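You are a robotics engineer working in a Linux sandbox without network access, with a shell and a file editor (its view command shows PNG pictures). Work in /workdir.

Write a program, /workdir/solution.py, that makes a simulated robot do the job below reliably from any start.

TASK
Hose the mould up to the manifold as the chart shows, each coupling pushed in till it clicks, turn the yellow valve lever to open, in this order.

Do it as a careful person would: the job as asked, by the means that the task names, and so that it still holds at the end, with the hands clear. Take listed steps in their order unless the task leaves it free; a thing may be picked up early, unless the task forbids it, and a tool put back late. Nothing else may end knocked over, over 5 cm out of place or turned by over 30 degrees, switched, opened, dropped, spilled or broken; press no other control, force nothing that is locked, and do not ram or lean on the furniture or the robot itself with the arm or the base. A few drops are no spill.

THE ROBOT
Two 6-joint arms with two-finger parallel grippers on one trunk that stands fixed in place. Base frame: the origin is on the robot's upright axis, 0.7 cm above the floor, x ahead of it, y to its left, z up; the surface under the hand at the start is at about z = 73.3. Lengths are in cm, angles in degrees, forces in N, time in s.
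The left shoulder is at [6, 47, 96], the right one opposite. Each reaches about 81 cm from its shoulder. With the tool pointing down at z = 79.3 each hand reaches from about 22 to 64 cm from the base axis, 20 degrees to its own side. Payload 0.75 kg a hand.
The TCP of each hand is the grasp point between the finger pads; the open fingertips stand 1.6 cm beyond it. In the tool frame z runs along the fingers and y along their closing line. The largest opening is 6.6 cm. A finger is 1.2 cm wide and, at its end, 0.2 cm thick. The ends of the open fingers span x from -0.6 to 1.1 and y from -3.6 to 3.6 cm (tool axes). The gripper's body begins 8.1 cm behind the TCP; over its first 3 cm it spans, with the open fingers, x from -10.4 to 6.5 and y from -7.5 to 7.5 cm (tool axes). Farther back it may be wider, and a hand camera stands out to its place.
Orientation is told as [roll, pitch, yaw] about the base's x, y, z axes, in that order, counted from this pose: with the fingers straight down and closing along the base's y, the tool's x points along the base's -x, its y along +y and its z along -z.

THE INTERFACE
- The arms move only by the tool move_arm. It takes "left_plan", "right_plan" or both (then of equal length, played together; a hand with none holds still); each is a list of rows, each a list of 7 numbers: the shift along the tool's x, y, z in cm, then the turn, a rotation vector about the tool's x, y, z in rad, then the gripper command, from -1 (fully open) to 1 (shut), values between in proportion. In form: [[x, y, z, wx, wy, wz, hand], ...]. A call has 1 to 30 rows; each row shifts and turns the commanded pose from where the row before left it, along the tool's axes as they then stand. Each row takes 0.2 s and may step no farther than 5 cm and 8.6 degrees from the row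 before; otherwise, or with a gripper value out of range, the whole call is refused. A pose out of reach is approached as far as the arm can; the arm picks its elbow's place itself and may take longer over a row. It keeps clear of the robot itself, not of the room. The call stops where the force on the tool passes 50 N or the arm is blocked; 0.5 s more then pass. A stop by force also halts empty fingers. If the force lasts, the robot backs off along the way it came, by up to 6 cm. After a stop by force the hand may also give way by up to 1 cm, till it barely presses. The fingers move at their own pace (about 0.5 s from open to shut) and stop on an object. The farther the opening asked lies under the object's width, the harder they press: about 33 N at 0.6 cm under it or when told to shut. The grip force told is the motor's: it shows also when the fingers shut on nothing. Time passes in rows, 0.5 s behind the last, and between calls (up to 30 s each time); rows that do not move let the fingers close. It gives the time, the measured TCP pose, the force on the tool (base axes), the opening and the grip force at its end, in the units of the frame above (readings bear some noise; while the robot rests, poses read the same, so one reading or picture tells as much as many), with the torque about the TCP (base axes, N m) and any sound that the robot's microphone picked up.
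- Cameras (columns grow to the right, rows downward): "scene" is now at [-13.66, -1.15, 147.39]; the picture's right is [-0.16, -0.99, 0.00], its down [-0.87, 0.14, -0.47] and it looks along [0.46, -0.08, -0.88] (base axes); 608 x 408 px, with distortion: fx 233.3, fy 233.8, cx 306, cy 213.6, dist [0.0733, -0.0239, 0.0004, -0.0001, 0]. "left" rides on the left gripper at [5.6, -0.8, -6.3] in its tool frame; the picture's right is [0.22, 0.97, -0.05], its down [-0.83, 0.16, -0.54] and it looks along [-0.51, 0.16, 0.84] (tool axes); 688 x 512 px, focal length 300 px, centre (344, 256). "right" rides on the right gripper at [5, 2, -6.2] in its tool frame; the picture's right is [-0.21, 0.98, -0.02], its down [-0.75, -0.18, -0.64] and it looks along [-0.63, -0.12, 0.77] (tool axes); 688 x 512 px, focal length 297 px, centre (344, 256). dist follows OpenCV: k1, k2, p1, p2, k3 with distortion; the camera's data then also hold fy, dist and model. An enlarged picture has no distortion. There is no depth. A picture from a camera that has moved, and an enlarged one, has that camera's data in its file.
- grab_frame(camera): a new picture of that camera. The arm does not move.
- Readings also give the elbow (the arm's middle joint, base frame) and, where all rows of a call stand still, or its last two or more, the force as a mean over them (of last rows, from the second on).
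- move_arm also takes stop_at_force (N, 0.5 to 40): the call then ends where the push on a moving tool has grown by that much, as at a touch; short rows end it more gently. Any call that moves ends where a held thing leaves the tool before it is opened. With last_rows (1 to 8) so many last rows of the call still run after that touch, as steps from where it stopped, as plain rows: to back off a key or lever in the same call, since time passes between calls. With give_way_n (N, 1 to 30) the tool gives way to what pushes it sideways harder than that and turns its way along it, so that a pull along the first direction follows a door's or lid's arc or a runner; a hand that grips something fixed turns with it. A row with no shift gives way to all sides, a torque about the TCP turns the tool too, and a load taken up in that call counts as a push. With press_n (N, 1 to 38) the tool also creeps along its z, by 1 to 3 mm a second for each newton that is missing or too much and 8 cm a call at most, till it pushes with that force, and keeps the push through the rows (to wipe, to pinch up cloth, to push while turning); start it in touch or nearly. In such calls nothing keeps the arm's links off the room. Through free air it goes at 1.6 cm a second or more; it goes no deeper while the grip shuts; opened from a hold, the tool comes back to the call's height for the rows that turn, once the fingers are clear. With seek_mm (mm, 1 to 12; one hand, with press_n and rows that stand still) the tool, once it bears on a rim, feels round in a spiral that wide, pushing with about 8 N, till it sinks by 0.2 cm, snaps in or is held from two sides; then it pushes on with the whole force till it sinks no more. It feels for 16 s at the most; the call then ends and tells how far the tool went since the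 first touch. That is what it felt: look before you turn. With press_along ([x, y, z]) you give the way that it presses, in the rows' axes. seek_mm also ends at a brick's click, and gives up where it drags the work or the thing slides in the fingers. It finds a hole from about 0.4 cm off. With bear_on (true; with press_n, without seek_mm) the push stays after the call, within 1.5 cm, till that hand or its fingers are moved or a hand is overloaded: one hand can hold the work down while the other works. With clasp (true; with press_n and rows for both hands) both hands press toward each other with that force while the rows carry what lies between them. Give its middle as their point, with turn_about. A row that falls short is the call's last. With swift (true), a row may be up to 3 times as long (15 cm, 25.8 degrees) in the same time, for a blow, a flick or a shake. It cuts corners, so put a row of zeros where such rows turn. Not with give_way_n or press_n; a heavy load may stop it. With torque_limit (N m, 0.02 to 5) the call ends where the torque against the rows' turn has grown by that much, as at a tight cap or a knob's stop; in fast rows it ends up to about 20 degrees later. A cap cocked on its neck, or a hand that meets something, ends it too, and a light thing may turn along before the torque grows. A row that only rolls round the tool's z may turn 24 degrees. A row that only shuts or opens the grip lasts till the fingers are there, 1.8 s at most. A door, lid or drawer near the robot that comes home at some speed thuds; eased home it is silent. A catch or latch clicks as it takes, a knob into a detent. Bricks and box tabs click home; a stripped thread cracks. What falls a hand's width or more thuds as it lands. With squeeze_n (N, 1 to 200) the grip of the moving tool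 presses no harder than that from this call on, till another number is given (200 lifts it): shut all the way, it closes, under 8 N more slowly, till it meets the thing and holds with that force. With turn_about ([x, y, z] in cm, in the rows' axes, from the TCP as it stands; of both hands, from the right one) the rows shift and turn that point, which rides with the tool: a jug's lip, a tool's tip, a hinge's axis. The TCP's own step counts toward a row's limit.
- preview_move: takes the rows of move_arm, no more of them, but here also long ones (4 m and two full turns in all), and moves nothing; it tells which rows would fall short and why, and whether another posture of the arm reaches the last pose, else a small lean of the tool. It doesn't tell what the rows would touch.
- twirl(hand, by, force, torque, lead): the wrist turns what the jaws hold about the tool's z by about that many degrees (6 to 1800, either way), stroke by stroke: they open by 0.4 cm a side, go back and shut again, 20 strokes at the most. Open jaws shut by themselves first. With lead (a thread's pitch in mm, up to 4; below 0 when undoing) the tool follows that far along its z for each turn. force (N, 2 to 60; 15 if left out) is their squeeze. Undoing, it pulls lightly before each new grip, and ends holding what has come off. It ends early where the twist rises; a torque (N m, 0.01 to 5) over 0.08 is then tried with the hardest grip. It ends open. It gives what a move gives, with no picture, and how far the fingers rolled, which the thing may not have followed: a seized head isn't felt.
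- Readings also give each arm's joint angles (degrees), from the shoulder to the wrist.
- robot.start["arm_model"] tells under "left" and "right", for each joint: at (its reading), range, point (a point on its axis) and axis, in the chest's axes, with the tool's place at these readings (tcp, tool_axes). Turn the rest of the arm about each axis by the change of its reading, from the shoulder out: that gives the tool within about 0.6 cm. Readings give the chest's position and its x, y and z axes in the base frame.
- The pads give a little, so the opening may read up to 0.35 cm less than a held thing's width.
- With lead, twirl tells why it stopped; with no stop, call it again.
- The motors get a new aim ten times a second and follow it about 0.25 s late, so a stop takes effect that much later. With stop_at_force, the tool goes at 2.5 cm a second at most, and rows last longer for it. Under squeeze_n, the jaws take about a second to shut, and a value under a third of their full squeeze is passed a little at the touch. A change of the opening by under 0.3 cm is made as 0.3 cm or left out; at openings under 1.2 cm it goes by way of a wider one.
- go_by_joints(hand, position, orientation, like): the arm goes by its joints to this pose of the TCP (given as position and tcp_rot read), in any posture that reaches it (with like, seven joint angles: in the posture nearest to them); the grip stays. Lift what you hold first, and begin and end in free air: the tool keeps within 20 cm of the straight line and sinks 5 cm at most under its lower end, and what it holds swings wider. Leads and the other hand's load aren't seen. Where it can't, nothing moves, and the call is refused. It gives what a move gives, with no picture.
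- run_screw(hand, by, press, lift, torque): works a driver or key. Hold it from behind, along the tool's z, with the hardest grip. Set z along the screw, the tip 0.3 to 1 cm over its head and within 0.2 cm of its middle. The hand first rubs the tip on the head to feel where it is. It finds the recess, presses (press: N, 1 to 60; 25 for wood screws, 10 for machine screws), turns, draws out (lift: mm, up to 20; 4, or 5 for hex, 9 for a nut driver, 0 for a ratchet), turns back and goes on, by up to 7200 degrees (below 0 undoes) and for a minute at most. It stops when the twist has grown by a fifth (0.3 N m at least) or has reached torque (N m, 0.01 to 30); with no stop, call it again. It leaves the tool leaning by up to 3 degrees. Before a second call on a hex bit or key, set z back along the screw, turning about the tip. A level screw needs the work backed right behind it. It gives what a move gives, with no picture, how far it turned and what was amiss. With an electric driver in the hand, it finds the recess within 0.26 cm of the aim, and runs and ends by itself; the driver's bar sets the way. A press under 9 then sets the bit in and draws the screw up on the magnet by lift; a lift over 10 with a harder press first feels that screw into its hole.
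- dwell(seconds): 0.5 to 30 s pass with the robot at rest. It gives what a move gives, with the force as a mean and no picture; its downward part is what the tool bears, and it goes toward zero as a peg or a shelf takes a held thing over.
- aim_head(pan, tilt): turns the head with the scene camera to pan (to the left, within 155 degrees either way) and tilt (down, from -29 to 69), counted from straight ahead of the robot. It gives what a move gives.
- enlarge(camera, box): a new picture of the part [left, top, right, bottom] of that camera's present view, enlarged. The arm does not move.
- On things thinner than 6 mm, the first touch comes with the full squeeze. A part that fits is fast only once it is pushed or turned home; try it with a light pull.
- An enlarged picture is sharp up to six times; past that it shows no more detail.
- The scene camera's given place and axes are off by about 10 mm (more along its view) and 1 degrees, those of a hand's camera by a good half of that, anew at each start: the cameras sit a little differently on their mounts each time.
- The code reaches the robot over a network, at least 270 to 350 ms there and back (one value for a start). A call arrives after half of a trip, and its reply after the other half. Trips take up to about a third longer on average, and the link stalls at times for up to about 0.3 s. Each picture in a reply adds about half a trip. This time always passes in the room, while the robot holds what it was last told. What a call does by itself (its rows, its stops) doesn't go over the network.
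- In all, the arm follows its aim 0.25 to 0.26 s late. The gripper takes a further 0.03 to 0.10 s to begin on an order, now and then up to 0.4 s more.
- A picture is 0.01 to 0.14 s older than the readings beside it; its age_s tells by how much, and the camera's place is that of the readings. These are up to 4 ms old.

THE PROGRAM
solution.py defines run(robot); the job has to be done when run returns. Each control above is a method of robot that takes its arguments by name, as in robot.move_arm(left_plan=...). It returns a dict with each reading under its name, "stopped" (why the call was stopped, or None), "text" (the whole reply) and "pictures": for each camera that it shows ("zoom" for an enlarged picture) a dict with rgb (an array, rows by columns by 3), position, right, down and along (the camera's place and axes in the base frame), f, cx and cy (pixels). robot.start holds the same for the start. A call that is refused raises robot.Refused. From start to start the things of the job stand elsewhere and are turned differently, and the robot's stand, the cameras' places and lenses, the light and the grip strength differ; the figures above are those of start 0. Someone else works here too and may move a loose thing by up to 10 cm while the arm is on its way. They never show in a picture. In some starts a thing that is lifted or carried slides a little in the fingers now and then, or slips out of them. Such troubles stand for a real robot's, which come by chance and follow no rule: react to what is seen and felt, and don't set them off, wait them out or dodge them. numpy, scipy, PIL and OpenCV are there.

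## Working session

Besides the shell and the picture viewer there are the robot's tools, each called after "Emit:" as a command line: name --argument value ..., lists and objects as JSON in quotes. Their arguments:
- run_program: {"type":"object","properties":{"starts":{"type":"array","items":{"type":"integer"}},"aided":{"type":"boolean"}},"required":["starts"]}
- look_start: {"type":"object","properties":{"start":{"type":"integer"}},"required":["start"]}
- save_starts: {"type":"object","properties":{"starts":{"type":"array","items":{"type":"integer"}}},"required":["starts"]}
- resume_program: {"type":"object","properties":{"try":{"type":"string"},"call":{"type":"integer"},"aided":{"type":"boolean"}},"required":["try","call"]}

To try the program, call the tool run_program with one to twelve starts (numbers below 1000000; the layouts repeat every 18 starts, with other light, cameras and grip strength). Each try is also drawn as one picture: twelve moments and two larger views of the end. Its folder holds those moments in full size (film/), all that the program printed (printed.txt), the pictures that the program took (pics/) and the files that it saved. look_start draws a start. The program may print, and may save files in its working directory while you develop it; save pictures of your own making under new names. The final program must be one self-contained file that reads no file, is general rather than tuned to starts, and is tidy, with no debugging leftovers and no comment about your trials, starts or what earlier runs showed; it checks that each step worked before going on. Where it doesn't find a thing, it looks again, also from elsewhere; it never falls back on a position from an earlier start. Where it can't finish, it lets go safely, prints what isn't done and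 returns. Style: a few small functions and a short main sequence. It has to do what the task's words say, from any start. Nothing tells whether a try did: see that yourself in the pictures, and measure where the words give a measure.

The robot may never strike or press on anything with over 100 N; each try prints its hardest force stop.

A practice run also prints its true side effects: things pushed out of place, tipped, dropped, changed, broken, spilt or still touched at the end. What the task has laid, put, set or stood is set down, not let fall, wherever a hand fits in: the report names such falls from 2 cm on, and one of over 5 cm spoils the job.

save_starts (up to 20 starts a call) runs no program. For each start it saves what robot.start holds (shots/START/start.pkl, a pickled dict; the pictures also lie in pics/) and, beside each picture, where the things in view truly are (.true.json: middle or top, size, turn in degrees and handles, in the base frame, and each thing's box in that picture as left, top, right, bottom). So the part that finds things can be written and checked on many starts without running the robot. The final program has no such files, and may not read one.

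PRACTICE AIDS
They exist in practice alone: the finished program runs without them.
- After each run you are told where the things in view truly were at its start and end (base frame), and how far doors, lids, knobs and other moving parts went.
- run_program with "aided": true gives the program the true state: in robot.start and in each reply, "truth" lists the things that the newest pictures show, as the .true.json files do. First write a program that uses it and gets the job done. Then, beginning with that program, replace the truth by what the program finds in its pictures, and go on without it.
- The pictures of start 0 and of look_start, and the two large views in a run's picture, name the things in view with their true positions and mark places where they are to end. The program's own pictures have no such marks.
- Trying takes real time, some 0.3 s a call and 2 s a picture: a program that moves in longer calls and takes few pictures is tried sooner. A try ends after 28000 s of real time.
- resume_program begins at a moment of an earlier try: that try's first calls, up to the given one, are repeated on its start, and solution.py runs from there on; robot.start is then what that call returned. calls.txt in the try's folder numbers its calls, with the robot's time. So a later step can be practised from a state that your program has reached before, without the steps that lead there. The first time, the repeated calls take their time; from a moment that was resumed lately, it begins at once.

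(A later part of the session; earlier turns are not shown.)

```bash
cd /workdir && cat src/d_find.py src/g_plan.py
```

```text
# ---------------------------------------------------------------- finding things

BENCH_MIDDLE = np.array([52.0, 0, 79])


def blur(image, sigma):
    return cv2.GaussianBlur(image.astype(np.float32), (0, 0), sigma)


def look_map(view, look, sigma):
    """How much each part of the picture has that look, up to 1."""
    brightness = view.rgb.max(-1)
    if look == "light":
        level = np.log(view.rgb.min(-1) + 40)
        return np.clip((blur(level, sigma) - blur(level, 4 * sigma)) * 4, -0.3, 1)
    if look == "ring":
        return np.interp(look_map(view, "brass", sigma), [0, 0.15, 0.45, 0.7], [0, 1, 1, 0])
    if look == "dark":
        return blur(brightness < 0.62 * np.percentile(brightness, 75), sigma)
    match = has_colour(blur(view.rgb, 0.7), look)
    if look == "black":
        around = ndimage.grey_closing(blur(view.rgb[..., 1], sigma), int(25 * sigma) + 1)
        match = match * np.interp((blur(brightness, sigma) + 5) / (around + 5), [0.4, 0.85], [1, 0])
    return blur(match, sigma)


def grid(*spans):
    """All combinations of steps; a span is (half width, step)."""
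    ticks = [np.arange(-round(half / step), round(half / step) + 1) * step for half, step in spans]
    return np.stack(np.meshgrid(*ticks, indexing="ij"), -1).reshape(-1, len(spans))


def search(view, spots, maps, places, yaws):
    """The level pose, out of these places and yaws, where the spots look most as they should."""
    best = -np.inf, None
    for yaw in yaws:
        score = np.zeros(len(places))
        turn = frame(yaw=yaw)
        for point, look, weight in spots:
            pixels = np.rint(view.project(places + place(turn, point))).astype(int)
            shown = view.shows(pixels, 0)
            score[shown] += weight * maps[look][pixels[shown, 1], pixels[shown, 0]]
        if score.max() > best[0]:
            best = score.max(), frame(places[score.argmax()], yaw=yaw)
    return best


def coarse_pose(view, shape, places, yaws, grain=0.5):
    sigma = grain * view.scale(places.mean(0))
    maps = {look: look_map(view, look, sigma) for look in {spot[1] for spot in shape.spots}}
    return search(view, shape.spots, maps, places, yaws)[1]


def find_block(view, name, guess, span, tilt):
    """The pose of the mould or manifold near `guess`, or None."""
    shape = SHAPES[name]
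    places = guess[:3, 3] + grid((span, 0.4), (span, 0.4), (span, 1)) @ view.pose[:3, :3].T
    pose = coarse_pose(view, shape, places, heading(guess) + np.arange(-9, 10, 3))
    outline = shape.outline
    if unit(place(inv(pose), view.pose[:3, 3]))[0] > -0.25:
        outline = Outline(*(field[outline.points[:, 0] > 0.1] for field in outline))
    pose, hits = fit(view, pose, outline, 0.6, (3, 3, 3, tilt, tilt, 6))
    return pose if hits.mean() > 0.42 else None


def find_block_anywhere(view, name):
    places = BENCH_MIDDLE + grid((28, 0.7), (45, 0.7), (0, 1))
    for _ in range(3):
        guess = coarse_pose(view, SHAPES[name], places, range(-115, 116, 5), grain=0.6)
        pose = find_block(view, name, guess, 1, 1)
        if pose is not None:
            return pose
        places = places[norm(places - guess[:3, 3], axis=1) > 4]
    return None


def find_camera_mount(view):
    """The true pose of a hand's camera, given a view of its open fingers in the hand's frame."""
    shape = SHAPES["fingers"]
    places = grid((1.4, 0.1), (1.4, 0.1), (2.6, 0.2)) @ view.pose[:3, :3].T
    pose = coarse_pose(view, shape, places, [0], grain=0.08)
    pose, hits = fit(view, pose, shape.outline, 0.25, (2, 2, 2, 0.4, 0.4, 0.4))
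    return inv(pose) @ view.pose if hits.mean() > 0.8 else None


def read_chart(view):
    """The ports of each hose, from the colour of the line under each of the chart's dots."""
    brass = has_colour(blur(view.rgb, 0.7), "brass")
    _, _, stats, dots = cv2.connectedComponentsWithStats(brass.astype(np.uint8))
    width, height, area = stats[:, 2:].T
    dots = dots[(area > 12) & (area > 0.6 * width * height) & (width < 2 * height) & (width < 40)]
    dots = dots[np.argsort(dots[:, 0])]
    for first, last in combinations(dots, 2):
        along = last - first
        down = along[::-1] * [-1, 1]
        u, v = np.array([along, down]) @ (dots - first).T / (along @ along)
        row = dots[(abs(v) < 0.012) & (abs(u - 0.5) < 0.51)]
        if len(row) != len(PORTS):
            continue
        chart = {"blue": [], "black": [], "red": []}
        for port, dot in zip(PORTS, row):
            rgb = view.sample(dot + 0.06 * down + np.linspace(-0.04, 0.04, 41)[:, None] * along)
            ink = rgb[rgb.min(1).argmin()]
            chart[next((c for c in ("red", "blue") if has_colour(ink, c)), "black")].append(port)
        if all(len(ports) == 2 for ports in chart.values()):
            return chart
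    return None


def blobs(mask, least):
    _, _, stats, middles = cv2.connectedComponentsWithStats(mask.astype(np.uint8))
    return middles[1:][stats[1:, 4] >= least]


def middle_line(points, start):
    """The longest line through these points near `start`, in order from there to its far end."""
    near = KDTree(points).query_ball_point(np.unique(np.round(points), axis=0), 1.2)
    points = np.array([points[rows].mean(0) for rows in near if len(rows) > 12] or [start])
    gaps = norm(points[:, None] - points, axis=2)
    along = dijkstra(gaps ** 1.5 * (gaps < 5))
    far = norm(points - start, axis=1)
    along = along[np.argmax(np.isfinite(along) @ np.maximum(40 - far, 1) - far)]
    return points[np.argsort(along)[:np.isfinite(along).sum()]]


def fit_coupling(view, colour, guesses, reach, slack):
    """The best fit from these guesses: the share of its outline that shows, and its pose."""
    best = -1, None
    for guess in guesses:
        if best[0] < 0.75:
            pose, hits = fit(view, guess, partial(coupling_outline, colour), reach, slack)
            coloured = has_colour(view.sample(view.project(place(pose, SLEEVE))), colour)
            score = hits.sum() / max(len(hits), 55) * (coloured.mean() > 0.3)
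            if score > best[0] + 0.08:
                best = score, pose
    return best


def find_couplings(view, colour, height, leeway):
    """The couplings of that colour that lie about level near that height, the clearest first."""
    spots = [(point, colour, 1 / 9) for point in SLEEVE]
    spots += [((0, y, 0), colour, -0.15) for y in (-1.5, 1.5)]
    spots += [((x, 0, z), "brass", 0.35) for x, z in ((1.55, 0.75), (2.2, 0.3), (2.7, 0.1))]
    spots += [((-1.9, 0, 0.55), colour, -0.2), ((-3, 0, 0), colour, 0.2), ((0, 0, 0), "brass", -1)]
    eye = view.pose[:3, 3]
    scale = view.f / (1.25 * (eye[2] - height))
    maps = {look: look_map(view, look, 0.12 * scale) for look in (colour, "brass")}
    tips = view.on_level(blobs(maps["brass"] > 0.4, 0.1 * scale ** 2), height)
    found = []
    for tip in tips[norm(tips - eye, axis=1) < 2.4 * (eye[2] - height)]:
        places = tip + grid((3, 0.25), (3, 0.25), (0, 1))
        score, pose = search(view, spots, maps, places, range(0, 360, 12))
        if score > 1:
            guesses = [pose @ frame((0, -yaw / 25, 0), yaw=yaw) for yaw in (0, -12, 12, -24, 24)]
            score, pose = fit_coupling(view, colour, guesses, 0.4, (5, 5, leeway, 0.1, 15, 20))
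            filled = view.sample(view.project(place(pose, SLEEVE)), maps[colour]).mean()
            if score > 0.6 and filled > 0.4:
                found.append((score, pose))
    found = [pose for _, pose in sorted(found, key=itemgetter(0), reverse=True)]
    return [pose for i, pose in enumerate(found)
            if all(norm(pose[:3, 3] - other[:3, 3]) > 1.5 for other in found[:i])]


# ---------------------------------------------------------------- room and reach

# Poses of a coupling in the hand, by how far the hand leans back over the hose.
GRIPS = {tilt: frame((-0.4, 0, -0.85), pitch=tilt) for tilt in range(-2, 29, 6)}
STRADDLE = 3.3  # the opening that passes over a sleeve
RUN_UP = 3.0
# Each block as boxes between two corners: body and top plate; body and valve.
SOLIDS = {"mould": [((0, -11.5, -6), (14, 11.5, 2.1)), ((2.8, -13, -6), (15, 13, 4.7))],
          "manifold": [((0, -6.3, -6), (5.6, 6.3, 2.4)), ((1.6, -4.5, 0), (3.8, 4.5, 5.2))]}

Way = namedtuple("Way", "comfort arm grip")


def hand_points(width):
    return finger(width, 1, range(8)) + finger(width, -1, range(8)) + PALM


def clearances(bench, points):
    """How far these points are from the blocks and the plugged couplings."""
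    solids = [(bench.blocks[name], *box, 0) for name in SOLIDS for box in SOLIDS[name]]
    solids += [(bench.port(name), (-6, 0, 0), (0, 0, 0), SLEEVE_RADIUS) for name in bench.plugged]
    least = np.inf
    for pose, low, high, rounding in solids:
        local = place(inv(pose), points)
        least = np.minimum(least, norm(local - np.clip(local, low, high), axis=-1) - rounding)
    return least


def comfort(bench, arm, pose):
    """Up to 1 where the hand has room and reach to spare, below 0 where it can't go."""
    points = place(pose, hand_points(STRADDLE))
    room = min(clearances(bench, points).min(), points[:, 0].min() - BODY)
    return min(arm.spare(pose) / 25, 2.5 * (room - 0.2), 1)


def best_roll(bench, arm, grip, name):
    """The comfort of plugging with this grip, and the sideways lean that gives it."""
    def worst(roll):
        return min(comfort(bench, arm, bench.port(name) @ frame((-back, 0, 0), roll) @ inv(grip))
                   for back in (COLLAR, TIP + RUN_UP)) * (1 - abs(roll) / 100)

    return max((worst(roll), roll) for roll in range(-36, 37, 6))


def plugging_ways(bench, name):
    """The comfort, arm and grip of the better ways to reach that port."""
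    ways = [Way(best_roll(bench, arm, grip, name)[0] * (1 - abs(tilt - 16) / 40), arm, grip)
            for arm, (tilt, grip) in product(bench.arms, GRIPS.items())]
    least = max(0, 0.35 * max(way.comfort for way in ways))
    if not least:
        raise Failed(f"no hand can get at port {name}")
    return [way for way in ways if way.comfort > least]


def carrying_ways(bench):
    return [Way(1 - abs(tilt - 22) / 40, arm, grip)
            for arm, (tilt, grip) in product(bench.arms, GRIPS.items())]


def best_way(bench, ways, *ends):
    """The best of these ways for a hand that also has to reach a coupling at these poses."""
    def rated(way):
        rest = min(comfort(bench, way.arm, end @ inv(way.grip)) for end in ends)
        return way._replace(comfort=min(way.comfort, 2 * rest))

    return max(map(rated, ways), key=itemgetter(0), default=Way(-1, None, None))


def room_at(bench, colour, places):
    """How far fingers that come down on these places stay from the blocks and the other hoses."""
    others = np.concatenate([points for other, points in bench.hoses.items() if other != colour])
    return np.minimum(distance(places * FLAT, others * FLAT), clearances(bench, places) - 1)


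def free_spot(bench, name, end):
    """The way to carry that end to a free spot from where a hand gets on to its port; the spot."""
    def merit(spot):
        room = room_at(bench, colour, place(spot, [(-3, 0, 0), (0, 0, 0), (2, 0, 0)])).min()
        return (6 * min(room, 4) - norm(spot[:3, 3] - place(port, (-16, 0, 0)))
                - 0.7 * norm(spot[:3, 3] - end[:3, 3]))

    colour, port, onward = bench.colour(name), bench.port(name), plugging_ways(bench, name)
    places = (45, 0, bench.top() + SLEEVE_RADIUS) + grid((18, 1.5), (45, 1.5), (0, 1))
    for anchor in bench.anchors(colour):
        places = places[norm(places - anchor, axis=1) < max(norm(place(port, EXIT) - anchor), 24)]
    spots = [frame(point, yaw=np.clip(heading(pointing(point, point - end[:3, 3])), -most, most))
             for point in places for most in (20, 50)]
    for least, spot in product((0.3, 0.05), sorted(spots, key=merit, reverse=True)[:700]):
        if best_way(bench, onward, spot).comfort > least * max(way.comfort for way in onward):
            way = best_way(bench, carrying_ways(bench), end, spot)
            if way.comfort > 0.05:
                return way, spot
    raise Failed("no hand can bring the coupling to a free spot")


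def best_tug(bench, colour, end):
    """The way to draw the end at that place into the open, and the hose's poses in that pull."""
    own, tugs = bench.hoses[colour], []
    pulls = np.concatenate([circle(0, far, "", axes=(0, 1), count=12).points for far in (6, 10)])
    for point in own[(own[:, 2] < bench.top() + 2) & (distance(own, end) > 4)][::2]:
        near = own[distance(own, point) < 2]
        axis = np.linalg.svd(near - near.mean(0))[2][0] * FLAT
        point = np.r_[point[:2], bench.top() + 0.7]
        goals, leash = point + pulls, norm(end - point)
        merits = (8 * min(room_at(bench, colour, point), 3.5) - leash - 0.3 * norm(pulls, axis=1)
                  + 4 * room_at(bench, colour, np.linspace(point[None], goals, 5)).min(0).clip(0, 3)
                  + 6 * room_at(bench, colour, goals + leash * unit(end - goals)).clip(0, 5))
        draws = distance(goals, end) > leash + 3
        for anchor in bench.anchors(colour):
            draws &= distance(goals, anchor) < norm(point - anchor) + 1
        tugs += [(merit, pointing(point, way), pointing(goal, way))
                 for merit, goal in zip(merits[draws], goals[draws]) for way in (axis, -axis)]
    for _, *poses in sorted(tugs, key=itemgetter(0), reverse=True):
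        way = best_way(bench, carrying_ways(bench), *poses)
        if way.comfort > 0.2:
            return way, *poses
    raise Failed(f"no hand can get at the {colour} hose")


def route(bench, arm, colour, goal):
    """Poses that lead a held coupling round the blocks, and round or else over hanging hoses."""
    def lifted(pose, height):
        return raised(pose, bench.top() + height - pose[2, 3])

    def room(poses):
        points = np.concatenate([place(pose, body) for pose in poses])
        return clearances(bench, points).min() if min(map(arm.spare, poses)) > -4 else -1

    def cost(poses):
        places = np.array([pose[:3, 3] for pose in poses])
        low = places[0, 2] < bench.top() + PORT_HEIGHT
        gaps = distance(np.linspace(places[::2], places[1:2], 12) * FLAT, loops * FLAT)
        crossing = gaps.min() < min(5, 0.9 * gaps[0].min())
        for anchor in bench.anchors(colour):
            first, middle, last = distance(places, anchor)
            crossing += 3.0 * (middle > max(first, 24 if low else last) + 1)
        return (norm(places[1] - midway[:3, 3]) * (1 if low else 3)
                + crossing * (200 if low else 40))

    start, body = arm.pose(), np.r_[hand_points(2)[::3], [(2.6, 0, -2), (-3, 0, -1), (0, 0, -1.8)]]
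    loops = np.reshape([point for other, points in bench.hoses.items() for point in points
                        if len(bench.anchors(other)) == 2], (-1, 3))
    midway = lifted(arm.path(start, goal, 2)[1], 9.3)
    routes = [(lifted(start, z), lifted(frame(aside) @ midway, z), lifted(goal, max(z, 9.3)))
              for z in (3.5, 9.3, 11.5, 14.5) for aside in grid((18, 3), (18, 3), (0, 1))]
    for first, via, last in sorted(routes, key=cost):
        needed = np.clip(0.8 * room([first, last]), 0.8, 2.5)
        if room([via]) > needed < room(arm.path(first, via, 8) + arm.path(via, last, 8)):
            note('route', first[:3, 3], via[:3, 3], last[:3, 3], cost((first, via, last)))  #DEV
            return first, via, last
    raise Failed("there is no way round the blocks")
```

```bash
cd /workdir && cat src/h_work.py m1.py m3.py
```

```text
# ---------------------------------------------------------------- finding the couplings

def head_views(bench):
    middle = np.mean([place(bench.port(name), (-10, 0, -PORT_HEIGHT)) for name in PORTS], axis=0)
    for point, width in (middle, 66), ((45, -32, middle[2]), 62), ((45, 28, middle[2]), 62), (middle, 40):
        yield bench.look(point, width)


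def hand_views(bench):
    for x, y in product((32, 44), (-10, 10, -30, 30)):
        arm = bench.arms[y < 0]
        arm.jaws = OPEN
        with suppress(Stopped):
            arm.move(frame((x, y, bench.top() + 22), pitch=20), rest=2)
        view = arm.look()
        arm.go_home()
        yield view


def loose_ends(bench, colour, views):
    """The couplings of that hose that are not plugged in."""
    ports = [name for name in bench.chart[colour] if name in bench.plugged]
    known = [place(bench.port(name), (-COLLAR, 0, 0)) for name in ports]
    ends = []
    for view in views:
        for end in find_couplings(view, colour, bench.top() + SLEEVE_RADIUS, 1):
            ray = unit(end[:3, 3] - view.pose[:3, 3])
            if all(norm(np.cross(ray, point - end[:3, 3])) > 1.7 for point in known):
                known.append(end[:3, 3])
                ends.append(end)
        if len(known) >= 2:
            break
    note('ends', colour, *ends, *truths(colour))  #DEV
    return ends[:2 - len(ports)]


def inspect(bench):
    """See where the blocks stand and what is in their ports. Gives the unlatched couplings."""
    unlatched = {}
    for block, pose in bench.blocks.items():
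        view = bench.look(place(pose, (-1, 0, 0)), 30)
        seen, hits = fit(view, pose, SHAPES[block].outline, 0.6, (0.5, 0.5, 0.2, 0.1, 0.1, 1))
        note('block', block, inv(pose) @ seen, hits.mean())  #DEV
        if hits.mean() < 0.17:
            moved = find_block_anywhere(bench.look(pose[:3, 3], 70), block)
            bench.blocks[block] = pose if moved is None else raised(moved, (pose - moved)[2, 3])
            continue
        for name in (name for name in PORTS if PORTS[name][0] == block):
            port = seen @ inv(pose) @ bench.port(name)
            view.hide(place(port, (0.5, 0, 0) + grid((0.8, 0.8), (0.7, 0.7), (0.6, 0.6))))
            guesses = [port @ frame((-COLLAR - out, 0, 0)) for out in (0, 0.6)]
            score, end = fit_coupling(view, bench.colour(name), guesses, 0.3,
                                      (1, 0.2, 0.03, 0.1, 1, 3))
            note('in', name, score, inv(port) @ end @ frame((TIP, 0, 0)))  #DEV
            if score < 0.45 or (inv(port) @ end)[0, 3] < -COLLAR - 0.3:
                if name in bench.plugged: note('LOST', name)  #DEV
                bench.plugged.discard(name)
            if score >= 0.45 and name not in bench.plugged:
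                unlatched[name] = bench.port(name) @ inv(port) @ end
    return unlatched


def trace_hoses(bench):
    """Points along each hose, which sinks from the ports that hold it toward the bench."""
    view = bench.look((40, bench.blocks["manifold"][1, 3] - 13, bench.top()), 100)
    for name, boxes in SOLIDS.items():
        for low, high in boxes:
            corners = list(product(*zip(np.subtract(low, 0.7), np.add(high, 0.7))))
            view.hide(place(bench.blocks[name], corners))
    wide = int(2.5 * view.scale(BENCH_MIDDLE))
    for colour in bench.chart:
        mask = (look_map(view, colour, 0.8) > 0.55) & (view.hidden == 0)
        mask &= ~ndimage.binary_opening(mask, np.ones((wide, wide)))
        pixels, anchors = np.argwhere(mask)[:, ::-1], bench.anchors(colour)
        points = view.on_level(pixels, bench.top() + 0.5)
        for _ in range(2 * len(anchors)):
            height = np.interp(distance(points, anchors), [2, 18],
                               [PORT_HEIGHT, 2.5 * len(anchors) - 2])
            points = view.on_level(pixels, bench.top() + height[:, None])
        bench.hoses[colour] = middle_line(points, [*anchors, (30, 0, bench.top())][0])


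def find_end_below(arm, colour, end):
    view = arm.look()
    found = (pose for lift in (0, 1.8, 3.6)
             for pose in find_couplings(view, colour, end[2, 3] + lift, 4)
             if norm(pose[:3, 3] - end[:3, 3]) < 5 and pose[:3, 0] @ end[:3, 0] > 0.7)
    around = (end @ frame(shift) for shift in sorted(grid((0.7, 0.7), (0.6, 0.6), (0, 1)), key=norm))
    return refit(view, colour, chain(around, found), 0.5)


def refit(view, colour, guesses, reach, slack=(1.5, 1.5, 1.5, 0.1, 10, 10)):
    score, pose = fit_coupling(view, colour, guesses, reach, slack)
    note('refit', score)  #DEV
    if score < 0.3:
        raise Failed(f"the {colour} coupling is not where it was seen")
    return pose


# ---------------------------------------------------------------- picking up and laying down

def withdraw(bench, arm):
    """Let go, draw the fingers off and take the hand away."""
    with suppress(Stopped):
        if arm.jaws < STRADDLE:
            arm.grip(STRADDLE)
    for _ in range(3):
        with suppress(Stopped):
            clear = arm.pose() @ frame((0, 0, 4))
            arm.move(clear, raised(clear, max(0, bench.top() + 22 - clear[2, 3])), step=1.5, rest=0)
            break
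    arm.go_home()


def hover(bench, arm, pose, width):
    arm.jaws, arm.lead = width, np.zeros(6)
    arm.move(raised(pose, max(0, bench.top() + 20 - pose[2, 3])), pose, rest=2)


def pick(bench, arm, colour, end, grip):
    """Take a coupling by its sleeve, looking again at each stage of the way down."""
    def above(height, along=0):
        lift = max(0, bench.top() + SLEEVE_RADIUS - 0.2 - end[2, 3])
        level = raised(pointing(end[:3, 3], end[:3, 0]), lift)
        return level @ frame((along, 0, 0)) @ inv(grip) @ frame((0, 0, height))

    hover(bench, arm, above(9, -1.5), 5)
    end = find_end_below(arm, colour, end)
    for height in (5.5, 2.8):
        note('pick', end)  #DEV
        arm.ease(above(height), learn=1)
        end = refit(arm.look(), colour, [end], 0.7)
    arm.grip(STRADDLE)
    for attempt in range(5):
        miss = arm.ease(above(0), learn=0.5)
        note('down', end, miss, arm['wrist_force'])  #DEV
        if np.all(abs(miss[:3]) < np.add((0.4, 0.5, 0.4), 0.07 * attempt)):
            arm.grip(0)
            break
        arm.ease(above(1.5))
        if miss[2] > 1:
            break
    note('opening', arm['opening'])  #DEV
    if not 1.4 < arm["opening"] < 1.9:
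        raise Failed(f"the {colour} coupling was not gripped")


def carry(bench, arm, colour, goal):
    arm.move(*route(bench, arm, colour, goal), goal, step=2, rest=2)
    if arm["opening"] < 1.4:
        raise Failed("the coupling slipped out of the fingers")


def lay_down(bench, arm, colour, spot, grip):
    goal = raised(spot, max(0, bench.top() + SLEEVE_RADIUS - spot[2, 3])) @ inv(grip)
    carry(bench, arm, colour, raised(goal, 4))
    arm.lead = np.zeros(6)
    arm.ease(raised(goal, 2), learn=1)
    arm.ease(raised(goal, 0.7))
    note('laid', inv(goal) @ arm.pose(), arm['wrist_force'])  #DEV


# ---------------------------------------------------------------- plugging in

def sight(bench, arm, name, grip, reach):
    """Measure the held coupling and its port in one picture. Gives the grip."""
    block = PORTS[name][0]
    held = arm.pose() @ frame(grip[:3, 3] * (1, 0, 1), pitch=np.degrees(-np.arcsin(grip[2, 0])))
    view = arm.look(place(held, (1.5, 0, 0)), 12)
    guesses = (held @ frame((x, 0, z), pitch=pitch)
               for pitch, z, x in product((0, -12, 12), (0, -0.4, 0.4), (0, -0.6, 0.6)))
    held = refit(view, bench.colour(name), guesses, reach, (1.5, 0.1, 1.5, 0.1, 10, 1))
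    pose, hits = fit(view, bench.blocks[block], SHAPES[block].outline, reach,
                     (reach, reach, reach, 0.3, 0.3, 0.3))
    note('sight', inv(arm.pose()) @ held, pose, hits.sum())  #DEV
    if hits.sum() >= 20:
        bench.blocks[block] = pose
    elif reach > 0.5 and hits.sum() < 10:
        raise Failed(f"port {name} is not where it was seen")
    return inv(arm.pose()) @ held


def tip_in(bench, arm, name, grip):
    """The place of the held coupling's tip in its port's frame."""
    return place(inv(bench.port(name)) @ arm.pose() @ grip, (TIP, 0, 0))


def at_port(bench, name, roll, grip, depth, aside=0):
    return bench.port(name) @ frame((depth - TIP, 0, 0), roll) @ frame((0, aside, 0)) @ inv(grip)


def enter(bench, arm, name, grip):
    """Rehearse the run-up till it is true, then run the tip into the bore. Gives the grip."""
    def run_up(depth, learn=0.0):
        arm.move(at_port(bench, name, roll, grip, -RUN_UP) @ twist(arm.lead), step=1.2, rest=0)
        arm.ease(at_port(bench, name, roll, grip, depth), learn)
        note('run', depth, inv(bench.port(name)) @ arm.pose() @ grip @ frame((TIP, 0, 0)), arm['wrist_force'])  #DEV

    roll = best_roll(bench, arm, grip, name)[1]
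    carry(bench, arm, bench.colour(name),
          at_port(bench, name, roll, grip, -RUN_UP, 0.5 * arm.mount[1, 3]))
    grip = sight(bench, arm, name, grip, 0.6)
    arm.lead = np.zeros(6)
    for attempt in range(12):
        run_up(-0.6 if attempt else -1, learn=0.55 if attempt else 1)
        grip = sight(bench, arm, name, grip, 0.25)
        if attempt and norm(tip_in(bench, arm, name, grip)[1:]) < 0.2:
            run_up(0.9)
            depth, *aside = tip_in(bench, arm, name, grip)
            if depth > 0.28 + 0.4 * norm(aside):
                return grip
    raise Failed(f"the coupling does not go into port {name}")


def push_home(bench, arm, name, grip):
    """Push along the bore, ever harder, till the coupling clicks; then ease off."""
    port = bench.port(name)
    start, entered = arm.pose(), tip_in(bench, arm, name, grip)[0]
    arm.sounds.clear()
    for force in range(8, 50, 4):
        advance = (tip_in(bench, arm, name, grip)[0] - entered) * port[:3, 0]
        with suppress(Stopped):
            arm.press(frame(advance) @ start, port[:3, 3], force * port[:3, 0])
        note('push', force, inv(port) @ arm.pose() @ grip @ frame((TIP, 0, 0)), arm['wrist_force'])  #DEV
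        if "snap" in arm.sounds or norm(tip_in(bench, arm, name, grip) - (1.1, 0, 0)) > 1:
            break
    with suppress(Stopped):
        arm.move(arm.pose(), step=1)
    if "snap" not in arm.sounds:
        raise Failed(f"the coupling did not click in port {name}")
    bench.plugged.add(name)


def plug(bench, name, end, way):
    """Bring a loose end to its port; lay it back where that fails."""
    _, arm, grip = way
    try:
        pick(bench, arm, bench.colour(name), end, grip)
        try:
            grip = enter(bench, arm, name, grip)
            push_home(bench, arm, name, grip)
        except Failed:
            arm.move(arm.pose() @ grip @ frame((-2.5, 0, 0)) @ inv(grip), step=0.6)
            if arm["opening"] > 0.5 and tip_in(bench, arm, name, grip)[0] < 0:
                lay_down(bench, arm, bench.colour(name), end, grip)
            raise
    finally:
        withdraw(bench, arm)


def push_again(bench, name, end):
    """Take a new grip on a coupling that sticks in its port unlatched."""
    _, arm, grip = best_way(bench, carrying_ways(bench), end)
    try:
        pick(bench, arm, bench.colour(name), end, grip)
        push_home(bench, arm, name, grip)
    finally:
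        withdraw(bench, arm)


def shift(bench, name, end):
    """Move the end that is meant for that port to a better spot on the bench."""
    (_, arm, grip), spot = free_spot(bench, name, end)
    note('SHIFT', bench.colour(name), name, arm.side, grip, end, spot)  #DEV
    try:
        pick(bench, arm, bench.colour(name), end, grip)
        lay_down(bench, arm, bench.colour(name), spot, grip)
    finally:
        withdraw(bench, arm)


def tug(bench, colour, end):
    """Draw an end that the fingers can't get at into the open, by its hose."""
    (_, arm, grip), hold, goal = best_tug(bench, colour, end)
    note('SHIFT', colour, 'TUG', arm.side, grip, end, hold, goal)  #DEV
    try:
        hover(bench, arm, hold @ inv(grip) @ frame((0, 0, 9)), 4)
        arm.ease(hold @ inv(grip) @ frame((0, 0, 4)), learn=1)
        arm.ease(hold @ inv(grip))
        arm.grip(0)
        note('opening', arm['opening'])  #DEV
        for pose in raised(hold, 1.5), raised(goal, 1.2):
            arm.ease(pose @ inv(grip))
    finally:
        withdraw(bench, arm)


def work_toward(bench, name, attempt):
    """Plug an end into that port, or first bring it to where a hand can do that."""
    def drawbacks(end):
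        return (best_way(bench, carrying_ways(bench), end).comfort < 0.05,
                room_at(bench, colour, place(end, (-0.5, 0, 0))) < 2.2,
                best_way(bench, ways, end).comfort < 0.05,
                norm(end[:3, 3] - place(bench.port(name), (-12, 0, 0))))

    colour, ways = bench.colour(name), plugging_ways(bench, name)
    trace_hoses(bench)
    ends = (loose_ends(bench, colour, head_views(bench))
            or loose_ends(bench, colour, hand_views(bench) if attempt % 4 == 2 else []))
    if not ends:
        return tug(bench, colour, bench.hoses[colour][-1])
    end = sorted(ends, key=drawbacks)[attempt // 4 % len(ends)]
    unreachable, covered, too_far, _ = drawbacks(end)
    way = best_way(bench, ways, end)  #DEV
    note('PLAN', colour, name, way.arm and way.arm.side, way.comfort, way.grip, drawbacks(end))  #DEV
    if unreachable or covered != (attempt % 4 == 3):
        return tug(bench, colour, end[:3, 3])
    if too_far:
        return shift(bench, name, end)
    return plug(bench, name, end, best_way(bench, ways, end))


def hose_up(bench):
    """Plug in the hose that stays on the mould, then the others from left to right."""
    def to_manifold(name):
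        return any(PORTS[port][0] == "manifold" for port in bench.chart[bench.colour(name)])

    attempts = Counter()
    while True:
        snapshot(bench)  #DEV
        unlatched = inspect(bench)
        waiting = sorted((name for name in PORTS if name not in bench.plugged), key=to_manifold)
        if not waiting:
            return
        name = waiting[0]
        if attempts[name] == ATTEMPTS:
            raise Failed(f"no hose is in port {', '.join(waiting)}")
        try:
            if name in unlatched:
                push_again(bench, name, unlatched[name])
            else:
                work_toward(bench, name, attempts[name])
        except Failed as why:
            print(f"Port {name}: {why}.")
            note('FAILED', str(why)[:60])  #DEV
        attempts[name] += 1


# ---------------------------------------------------------------- the valve

PIVOT = frame((2.7, -3.2, 4.7))  # of the lever, on the manifold; open, the lever points along x


def lever_angle(bench):
    """How far the lever is from open."""
    pivot = bench.blocks["manifold"] @ PIVOT
    view = bench.look(pivot[:3, 3], 30)
    spots = [(point, "brass", 1 / 9) for point in (5, 0, 0) + grid((1.5, 1.5), (0.5, 0.5), (0, 1))]
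    maps = {"brass": look_map(view, "brass", 0.3 * view.scale(pivot[:3, 3]))}
    score, lever = search(view, spots, maps, pivot[None, :3, 3], heading(pivot) + np.arange(-9, 99))
    note('lever', score, heading(inv(pivot) @ lever))  #DEV
    if score < 0.6:
        raise Failed("the lever was not found")
    return heading(inv(pivot) @ lever)


def push_lever(bench, arm, angle, beyond):
    """Lead the shut fingers round behind the lever, pushing the harder the more they lag."""
    def behind(angle):
        point = place(pivot @ frame(yaw=angle), (5.3, 1.6, 0))
        return frame(point, 0, -45, heading(pointing(point, point - arm.shoulder)))

    pivot = bench.blocks["manifold"] @ PIVOT
    arm.jaws, arm.lead, force = 0, np.zeros(6), 0
    arm.move(raised(behind(angle + 20), 10), raised(behind(angle + 20), 4), rest=0)
    arm.ease(raised(behind(angle + 20), 1.5), learn=1)
    arm.ease(behind(angle + 15))
    for _ in range(40):
        goal, onward = behind(angle), -(pivot @ frame(yaw=angle))[:3, 1]
        arm.press(goal, goal[:3, 3], force * onward)
        lag = (goal - arm.pose())[:3, 3] @ onward
        note('turn', angle, force, lag, inv(pivot @ frame(yaw=angle)) @ arm.pose(), arm['wrist_force'])  #DEV
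        if angle < 0:
            break
        force = np.clip(force + 3 * (lag - 0.4), 0, 40)
        if lag < 1.2:
            angle = max(angle - 8, 0) if angle else -beyond
    arm.ease(behind(angle + 25))


def open_valve(bench):
    arm = bench.arms[0]
    for beyond in range(10, 31, 4):
        angle = lever_angle(bench)
        if angle < 3.5:
            return
        with suppress(Stopped):
            push_lever(bench, arm, angle, beyond)
        with suppress(Stopped):
            arm.move(arm.pose() @ frame((0, 0, 4)), step=1)
        withdraw(bench, arm)
    raise Failed("the lever does not turn")

ATTEMPTS=6
def run(robot):
    bench=restored(robot)
    if bench is None:
        bench=Bench(robot); survey(bench)
    try: hose_up(bench)
    except Failed as why: print(why)
    snapshot(bench)
    try: open_valve(bench)
    except Failed as why: print(why)
    bench.look((48,-5,75),70)

def run(robot):
    bench=restored(robot); L,R=bench.arms; M=bench.blocks['mould']
    def tr():
        v=bench.look(M[:3,3],40); p,h=fit(v,M,SHAPES['mould'].outline,1.2,(2,2,.02,.1,.1,6)); print('seen',six(inv(M)@p),h.mean())
    tr()
    at={R:lambda x,z: M@frame((x,10.3,z-.5),pitch=-25), L:lambda x,z: M@frame((13,13,3.6),yaw=-90)@frame((x,0,z),pitch=-50)}
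    way={R:M[:3,:3]@(.92,.38,0),L:M[:3,:3]@(.4,-.92,0)}
    for a in(R,L):
        print(a.spare(at[a](-1,0)),clearance(bench,place(at[a](-4,0),hand_points(0))))
        a.jaws=0; a.move(at[a](-5,15),at[a](-4,2)); a.lead=np.zeros(6); a.ease(at[a](-2.5,0),learn=1); a.ease(at[a](-.8,0))
    F={R:15,L:15}; T={a:a.pose() for a in(R,L)}
    for i in range(9):
        for a in(R,L):
            try: a.press(T[a],T[a][:3,3],F[a]*way[a])
            except Stopped: print(a.reply['stopped'][:90]); F[a]-=25
            f=norm(a['wrist_force']); 
            if i%2==0: print(a.side,round(F[a]),six(inv(M)@a.pose())[:3],M[:3,:3].T@a['wrist_force'])
            F[a]+=np.clip(.5*(47-f),-5,9)
    for a in(R,L): a.move(at[a](-3,0),at[a](-5,15),step=1); a.go_home()
    tr()
```

```bash
cd /workdir && cat devwrap.py dev.py sub.py su.py ns.py cl.py st.py pv.py sv.py t2.py t5.py t10.py; ls runs | tail -20
```

```text
import pickle as _pk
class _Spy:
    def __init__(s,r): s._r=r; s.start=r.start; s.Refused=r.Refused; s.log=[]; s.last=r.start; s.n=0; s.truth=r.start.get('truth')
    def __getattr__(s,name):
        f=getattr(s._r,name)
        def g(**k):
            r=f(**k); s.n+=1
            slim=lambda d:{a:b for a,b in d.items() if a not in('pictures','arm_model')}
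            if 'time' in r: s.last=r
            if r.get('pictures'): s.truth=r.get('truth'); s.log.append((k['camera'],'pic',k,{**slim(s.last),'truth':s.truth,'n':s.n}))
            else: s.log.append((name,'call',k,{**slim(r),'n':s.n}))
            return r
        return g
_run=run
def run(robot):
    global SPY
    SPY=_Spy(robot); np.set_printoptions(precision=2,suppress=True,linewidth=200)
    try: _run(SPY)
    finally:
        _pk.dump(SPY.log,open('log.pkl','wb')); _pk.dump(_notes,open('notes.pkl','wb'))
        open('notes.txt','w').write('\n'.join(' '.join(' '.join(str(six(x) if getattr(x,'shape',0)==(4,4) else round(x,2) if isinstance(x,float) else x).split()) for x in n) for n in _notes)+'\n')
_notes=[]
def six(T): return np.r_[T[:3,3],Rotation.from_matrix(T[:3,:3]).as_euler('xyz',degrees=True)]
def note(*a): _notes.append((SPY.n,*a))
def truths(colour): return [(t['centre'],t['yaw']+90,t.get('tilt')) for t in SPY.truth or [] if t['name']==colour+' coupling']
def snapshot(b):
    keep=lambda o:{k:v for k,v in vars(o).items() if k not in('robot','reply','arms')}
    _pk.dump((keep(b),[keep(a) for a in b.arms],{k:{**{x:y for x,y in p.items() if x!='rgb'},'shape':np.shape(p['rgb'])} for k,p in SPY.start['pictures'].items()},SPY.n),open(f'state{SPY.n}.pkl','wb')); note('SNAP')
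def restored(robot):
    if '_STATE' not in globals(): return None
    import base64
    B,A,P,SPY.n=_pk.loads(base64.b64decode(_STATE)); robot.start={**robot.start,'pictures':{k:{**p,'rgb':np.zeros(p['shape'],np.uint8)} for k,p in P.items()}}
    b=Bench(robot); vars(b).update(B)
    for a,d in zip(b.arms,A): vars(a).update(d)
    return b
import glob,json,pickle,sys,os
for f in sorted(glob.glob('/workdir/src/[a-y]_*.py')): exec(compile(open(f).read(),f,'exec'))
from mont import mont
np.set_printoptions(precision=2,suppress=True,linewidth=200)
def loadpic(f):
    d=json.load(open(f[:-4]+'.json')); d['rgb']=cv2.imread(f)[...,::-1]; return d
def load(f): return View(loadpic(f))
def six(T): return np.r_[T[:3,3],Rotation.from_matrix(T[:3,:3]).as_euler('xyz',degrees=True)]
def draw(v,items,s=1,crop=None):
    im=np.clip(v.rgb[...,::-1],0,255).astype(np.uint8); im=cv2.resize(im,None,fx=s,fy=s,interpolation=cv2.INTER_CUBIC); allp=[]
    for T,o,h in items:
        if callable(o): o=o(place(inv(T),v.pose[:3,3]))
        P=(v.project(place(T,o.points))+.5)*s-.5; allp.append(P)
        if h is None or len(h)!=len(P): h=np.ones(len(P),bool)
        for p,k in zip(P,h):
            if abs(p).max()<1e4: cv2.circle(im,tuple(int(x) for x in np.round(p*8)),8,(0,255,0) if k else (255,0,255),-1,cv2.LINE_AA,3)
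    if crop:
        c=np.concatenate(allp).mean(0); im=cv2.getRectSubPix(im,crop,tuple(float(x) for x in np.clip(c.round(),0,np.array(im.shape[1::-1])-1)))
    return im
def logpics(run):
    L=[l for l in pickle.load(open(run+'/log.pkl','rb')) if l[1]=='pic']
    F=[f for f in sorted(glob.glob(run+'/pics/*.png')) if '/000_' not in f]
    assert len(L)==len(F)
    return [(f,l[0],l[3]) for f,l in zip(F,L)]
def read(l,h): return frame(l[h+'_position'],*l[h+'_tcp_rot'])
def note(*a):
    if VERB: print(*[six(x) if getattr(x,'shape',0)==(4,4) else x for x in a])
VERB=False
def truths(c): return []
def runpath(n): return glob.glob(f'/workdir/runs/{int(str(n).split(".")[0]):03d}_'+('start'+str(n).split('.')[1] if '.' in str(n) else '*'))[0]
def bench_of(run,n=0):
    fs=sorted(glob.glob(run+'/state*.pkl'),key=lambda f:int(f.split('state')[-1][:-4])); f=([x for x in fs if int(x.split('state')[-1][:-4])<=n] or fs[:1])[-1]
    B,A,P,_=pickle.load(open(f,'rb'))
    class R: start=pickle.load(open('/workdir/shots/0/start.pkl','rb'))
    b=Bench(R); vars(b).update(B)
    for a,d in zip(b.arms,A): vars(a).update(d)
    return b
def views(run):
    """{call number: (camera, file, log entry)}"""
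    L=[l for l in pickle.load(open(run+'/log.pkl','rb')) if l[1]=='pic']
    F=sorted((f for f in glob.glob(run+'/pics/*.png')),key=lambda f:int(os.path.basename(f).split('_')[0]))[-len(L):]
    return {l[3]['n']:(l[0],f,l[3]) for f,l in zip(F,L)}
def view_at(run,n,V=None):
    cam,f,r=(V or views(run))[n]; b=bench_of(run,n); v=load(f); a=None
    if cam=='scene': v.pose=b.head@b.head_fix
    else: a=b.arms[cam=='right']; a.reply=r; v.pose=a.pose()@a.mount; [v.hide(place(a.pose(),finger(a['opening'],s,(0,5)))) for s in(-1,1) if a['opening']>2 or s*a.mount[1,3]>a['opening']/2]
    return v,b,a,r
def sub(f,a,b):
    f='/workdir/src/'+[x for x in __import__('os').listdir('/workdir/src') if x.startswith(f+'_')][0]
    s=open(f).read(); assert s.count(a)==1,(f,a,s.count(a)); open(f,'w').write(s.replace(a,b))
def subdef(f,name,new):
    """replace a top-level function"""
    import re
    f='/workdir/src/'+[x for x in __import__('os').listdir('/workdir/src') if x.startswith(f+'_')][0]
    s=open(f).read(); m=re.search(r'^def '+name+r'\(.*?(?=\n\n\n|\n*\Z)',s,re.S|re.M); assert m,name
    open(f,'w').write(s[:m.start()]+new.strip('\n')+s[m.end():] if new else s[:m.start()]+s[m.end()+3:])
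# su.py run... : the steps of each run; details only where something stands out
from dev import *
np.set_printoptions(precision=1)
for k in sys.argv[1:]:
  for run in sorted(glob.glob(f'/workdir/runs/{int(k.split(".")[0]):03d}_'+('start'+k.split('.')[1] if '.' in k else '*'))):
    N=pickle.load(open(run+'/notes.pkl','rb')); S=[i for i,n in enumerate(N) if n[1]=='SNAP']; out=[]
    for a,b in zip(S,S[1:]+[len(N)]):
        G={}
        for n in N[a:b]: G.setdefault(n[1],[]).append(n[2:])
        if 'SHIFT' in G: x=G['SHIFT'][0]; s=('TUG' if x[1]=='TUG' else 'shift')+f' {x[0]} {x[2][0]}'; g=x[3]
        elif 'PLAN' in G: x=G['PLAN'][0]; s=f'{x[1][:3]} {x[2][0]}{x[3]:.1f}'; g=x[4]
        elif 'lever' in G: s='lever '+str([round(x[1]) for x in G['lever']]); g=None
        elif 'FAILED' in G or 'push' in G: s='?'; g=None
        else: continue
        s=f'@{N[a][0]} {s}'+(f' t{six(g)[4]:.0f}' if g is not None else '')
        if len(G.get('down',[]))>2: s+=f" dn{len(G['down'])} {G['down'][-1][1][:3]}"
        if 'opening' in G and not 1.6<G['opening'][0][0]<1.72: s+=f" op{G['opening'][0][0]}"
        if 'sight' in G and min(x[2] for x in G['sight'])<32: s+=f" h{min(x[2] for x in G['sight'])}"
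        if len(G.get('run',[]))>5: R=[x for x in G['run'] if x[0]>0]; s+=f" runs{len(G['run'])}/{len(R)}"
        if 'push' in G: s+=f" F{G['push'][-1][0]}"
        if 'LOST' in G: s+=' LOST'+G['LOST'][0][0]
        if 'STOP' in G: s+=' STOP'*len(G['STOP'])
        if 'FAILED' in G: s+=' FAIL '+G['FAILED'][0][0][-24:]
        out.append(' '.join(s.split()))
    print(run[14:],' | '.join(out))
# nt.py run [from to] : notes
from dev import *
run=runpath(sys.argv[1])
a,b=(int(sys.argv[2]),int(sys.argv[3])) if len(sys.argv)>3 else (0,1e9)
keys=sys.argv[4].split(',') if len(sys.argv)>4 else None
for n in pickle.load(open(run+'/notes.pkl','rb')):
    if a<=n[0]<=b and (keys is None or n[1] in keys): print(' '.join(' '.join(str(six(x) if getattr(x,'shape',0)==(4,4) else round(x,2) if isinstance(x,float) else x).split()) for x in n)[:220])
# cl.py run from to side : calls
from dev import *
run=runpath(sys.argv[1]); h={'l':'left','r':'right'}[sys.argv[4]]
for l in pickle.load(open(run+'/log.pkl','rb')):
    r=l[3]
    if int(sys.argv[2])<=r['n']<=int(sys.argv[3]) and l[1]=='call' and 'time' in r: print(r['n'],l[0][:4],len(l[2].get(h+'_plan',[])),r[h+'_position'],r[h+'_tcp_rot'],r[h+'_wrist_force'],r[h+'_opening'],[round(x) for x in r[h+'_joint angles']],(r['stopped'] or '')[:60])
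# st.py run cols scale [from to] : the head's view before each step
from dev import *
from plot import sheet
run=runpath(sys.argv[1]); V=views(run); s=float(sys.argv[3]); ims=[]
N=pickle.load(open(run+'/notes.pkl','rb'))
S=[n[0] for n in N if n[1]=='SNAP']
lo,hi=(int(sys.argv[4]),int(sys.argv[5])) if len(sys.argv)>5 else (0,1e9)
for a,b in zip(S,S[1:]+[1e9]):
    ks=[k for k in V if a<k<=b and V[k][0]=='scene' and json.load(open(V[k][1][:-4]+'.json'))['f']<1100]
    if not ks or not lo<=a<=hi: continue
    n=min(ks); im=cv2.imread(V[n][1])
    im=cv2.resize((255*(im/255)**.85).astype(np.uint8),(int(608*s),int(408*s)),interpolation=cv2.INTER_AREA)
    t=' '.join(f'{x[1][0]}:{x[2][:3]}>{x[3][:3]},{str(x[4])[0]}' if x[1]!='FAILED' else 'FAIL' for x in N if a<x[0]<=b and x[1] in('PLAN','SHIFT','FAILED'))
    cv2.putText(im,f'{n} {t}',(3,im.shape[0]-5),0,.45,(0,255,255),1); ims.append(im)
sheet('tmp/m.png',ims,int(sys.argv[2]))
# pv.py run cols scale n n n ... : pictures by call number (hand views turned upright)
from dev import *
from plot import sheet
run=runpath(sys.argv[1]); V=views(run); s=float(sys.argv[3]); ims=[]
for n in map(int,sys.argv[4:]):
    n=max(k for k in V if k<=n); im=cv2.imread(V[n][1])
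    if V[n][0]!='scene': im=im[::-1,::-1]
    im=cv2.resize((255*(im/255)**.8).astype(np.uint8),(int(688*s),int(688*s*im.shape[0]/im.shape[1])),interpolation=cv2.INTER_AREA if s<1 else cv2.INTER_CUBIC)
    cv2.putText(im,f'{n} {V[n][0]}',(3,14),0,.5,(0,255,255),1); ims.append(im)
h=max(i.shape[0] for i in ims); sheet('tmp/m.png',[np.pad(i,((0,h-i.shape[0]),(0,0),(0,0))) for i in ims],int(sys.argv[2]))
# sv.py cols scale run:n ... : in-hand pictures with the noted fits
from dev import *
from plot import sheet
ims=[]; s=float(sys.argv[2])
for a in sys.argv[3:]:
    k,n=a.split(':'); n=int(n); run=runpath(k); v,b,arm,r=view_at(run,n); N=pickle.load(open(run+'/notes.pkl','rb'))
    plan=[x for x in N if x[0]<n and x[1] in('PLAN','SHIFT')][-1]; col,name=plan[2:4]; items=[]
    for x in N:
        if x[0]==n and x[1]=='sight': items=[(arm.pose()@x[2],partial(coupling_outline,col)),(x[3],SHAPES[PORTS[name][0]].outline)]
        if (x[0]==n and x[1]=='pick') or (x[0]==n+2 and x[1]=='down' and not items): items=[(x[2],partial(coupling_outline,col))]
    out=[]
    for T,o in items:
        if callable(o): o=o(place(inv(T),v.pose[:3,3]))
        rows,nn,px=find_edges(v,T,o,2); h=np.zeros(len(o.points),bool); h[rows]=abs(np.sum((v.project(place(T,o.points[rows]))-px)*nn,1))<1.2; out.append((T,o,h))
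    v.rgb=255*(v.rgb.clip(0)/255)**.7
    im=draw(v,out)[::-1,::-1]; im=cv2.resize(im,(int(688*s),int(512*s)),interpolation=cv2.INTER_AREA); cv2.putText(im,a+''.join(f' {h.mean():.2f}' for _,_,h in out),(3,14),0,.5,(0,255,255),1); ims.append(im)
sheet('tmp/m.png',ims,int(sys.argv[1]))
from dev import *
import time
def truth(s):
    d=[]
    for f in glob.glob(f'shots/{s}/pics/*.true.json'):
        t=json.load(open(f)); d+=t if isinstance(t,list) else t.get('things',t)
    u={}
    for x in d: u[(x['name'],tuple(x['centre']))]=x
    return list(u.values())
MOULD={1:(53.4,-14.7,.6)}
for _s,(_x,_y,_a) in {4:(56.8,-22.1,13),6:(62.2,-11.6,71),7:(64.6,-20.8,38)}.items(): MOULD[_s]=(*(frame((_x,_y,0),yaw=_a)@frame((-7.5,0,0)))[:2,3],_a)
def mk(s):
    class R: start=pickle.load(open(f'shots/{s}/start.pkl','rb'))
    b=Bench(R); T=truth(s); lv=[t for t in T if 'lever' in t['name']][0]; d=np.subtract(lv['handles'][0],lv['pivot'])
    b.blocks['manifold']=frame(lv['pivot'],yaw=np.degrees(np.arctan2(d[1],d[0]))-90)@frame((-2.7,3.2,-3.8)); z=b.blocks['manifold'][2,3]
    m=[t for t in T if 'mould' in t['name']]
    b.blocks['mould']=frame((*m[0]['centre'][:2],z),yaw=m[0]['yaw']+90)@frame((-7.5,0,0)) if m else frame((*MOULD[s][:2],z),yaw=MOULD[s][2])
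    ends={c:[frame(t['centre'],yaw=t['yaw']+90)@frame((-.4,0,0)) for t in T if t['name']==c+' coupling'] for c in('red','blue','black')}
    return b,ends
if __name__=='__main__':
  for s in range(18):
    b,E=mk(s); out=[]
    for n in PORTS:
        b.plugged=set(PORTS)-{n}
        o=[max((*best_roll(b,a,frame(GRIP,pitch=t),n),t) for t in(10,16,22,28)) for a in b.arms]
        out.append(n[0]+':'+'/'.join(f'{e:.1f},{r},{t}' if e>0 else '-' for e,r,t in o))
    b.plugged=set()
    print(s,round(heading(b.blocks['mould'])),*out,'|',*[c[:3]+':'+','.join(''.join(a.side[0] for a in b.arms if max(comfort(b,a,e@inv(frame(GRIP,pitch=t))) for t in(10,16,22,28))>0) or '-' for e in E[c]) for c in E])
from t2 import *
from plot import sheet
S=4.0
def P(p): return (int((42-p[1])*S),int((76-p[0])*S))
C={'red':(0,0,220),'blue':(220,60,0),'black':(0,0,0)}
def topview(b,E,title='',hoses=()):
    im=np.full((int(58*S),int(92*S),3),235,np.uint8)
    for n in SOLIDS:
        lo,hi=SOLIDS[n][0]; c=place(b.blocks[n],[(lo[0],lo[1],0),(hi[0],lo[1],0),(hi[0],hi[1],0),(lo[0],hi[1],0)])
        cv2.fillPoly(im,[np.array([P(p) for p in c])],(150,150,150))
    for n,c in zip(PORTS,['red','blue','blue','black','black','red']): cv2.line(im,P(b.port(n)[:3,3]),P(place(b.port(n),(-5,0,0))),C[c],1,cv2.LINE_AA)
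    for c in E:
        for e in E[c]: cv2.arrowedLine(im,P(place(e,(-3,0,0))),P(place(e,(3,0,0))),C[c],3,cv2.LINE_AA,0,.3)
    for h in hoses:
        p=np.array(h['corners']); i=np.argsort(p[:,0]); a,bb=sorted(i[2:],key=lambda k:p[k,1]); c,d=sorted(i[:2],key=lambda k:p[k,1])
        cv2.polylines(im,[np.array([P(p[k]) for k in(a,c,d,bb)])],False,C[h['name'].split()[0]],1,cv2.LINE_AA)
    for a in b.arms: cv2.circle(im,P(a.shoulder),int(60*S),(0,160,0),1,cv2.LINE_AA)
    cv2.putText(im,title,(3,14),0,.5,(0,0,0),1); cv2.rectangle(im,(0,0),im.shape[1::-1],(0,0,0)); return im
if __name__=='__main__':
    sheet('tmp/m.png',[topview(*mk(s),str(s),[t for t in truth(s) if t['name'].endswith(' hose')]) for s in range(18)],5)
from t2 import *
def span(b):
    A=place(inv(b.blocks['mould'])@b.port('RETURN'),EXIT); B=np.array([-3.93,-8.4,0]); C=np.array([-.5,12,0])
    return norm(A-C)+norm(B-C) if np.cross(C-B,A-C)[2]<0 else norm(A-B)
def gap(b):
    M=b.blocks['manifold']; P=np.r_[place(M,[(x,-6.3,2.2) for x in range(6)]+[(5.6,y,2.2) for y in range(-6,3)]),place(M@PIVOT,[(x,-.9,0) for x in (2,4,6,7.6)]+[(7.6,1,0),(7,3.5,0)]),place(M,[(x,-8.3,-5) for x in(1,3,5)])]
    L=place(inv(b.blocks['mould']),P); return min(norm(L-np.clip(L,*box),axis=1).min() for box in SOLIDS['mould'])
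if __name__=='__main__':
  for s in(0,5,7,13): b,E=mk(s); print(s,round(span(b),1),round(gap(b),1))
  for s in(10,11,15,6,8,17):
    b,E=mk(s); M=b.blocks['mould']; sg=np.sign(heading(M)); print(s,round(heading(M)),round(span(b),1)); b.plugged={'2','3','RETURN','FLOW'}
    for c in((0,11.5),(7,9),(14,11.5)):
        out=[]
        for a in(8,14,20,28):
            C=frame((c[0],-sg*c[1],0)); b.blocks['mould']=N=M@C@frame(yaw=-sg*a)@inv(C)
            if sg>0: q=f'span {span(b):.1f}'
            else: q='c %.2f'%max(best_roll(b,b.arms[1],g,'1')[0] for g in GRIPS.values())
            out.append(f'{a}: {q} sh {norm(place(N-M,(7.5,0,0))):.1f} gap {gap(b):.1f}')
        print('  ',c,' | '.join(out))
013_start3
014_start3
015_start0
015_start13
015_start2
015_start3
016_start0
016_start11
016_start13
016_start2
016_start4
016_start6
017_start11
018_start11
019_start6
020_start11
021_start1
021_start12
021_start4
021_start5
```

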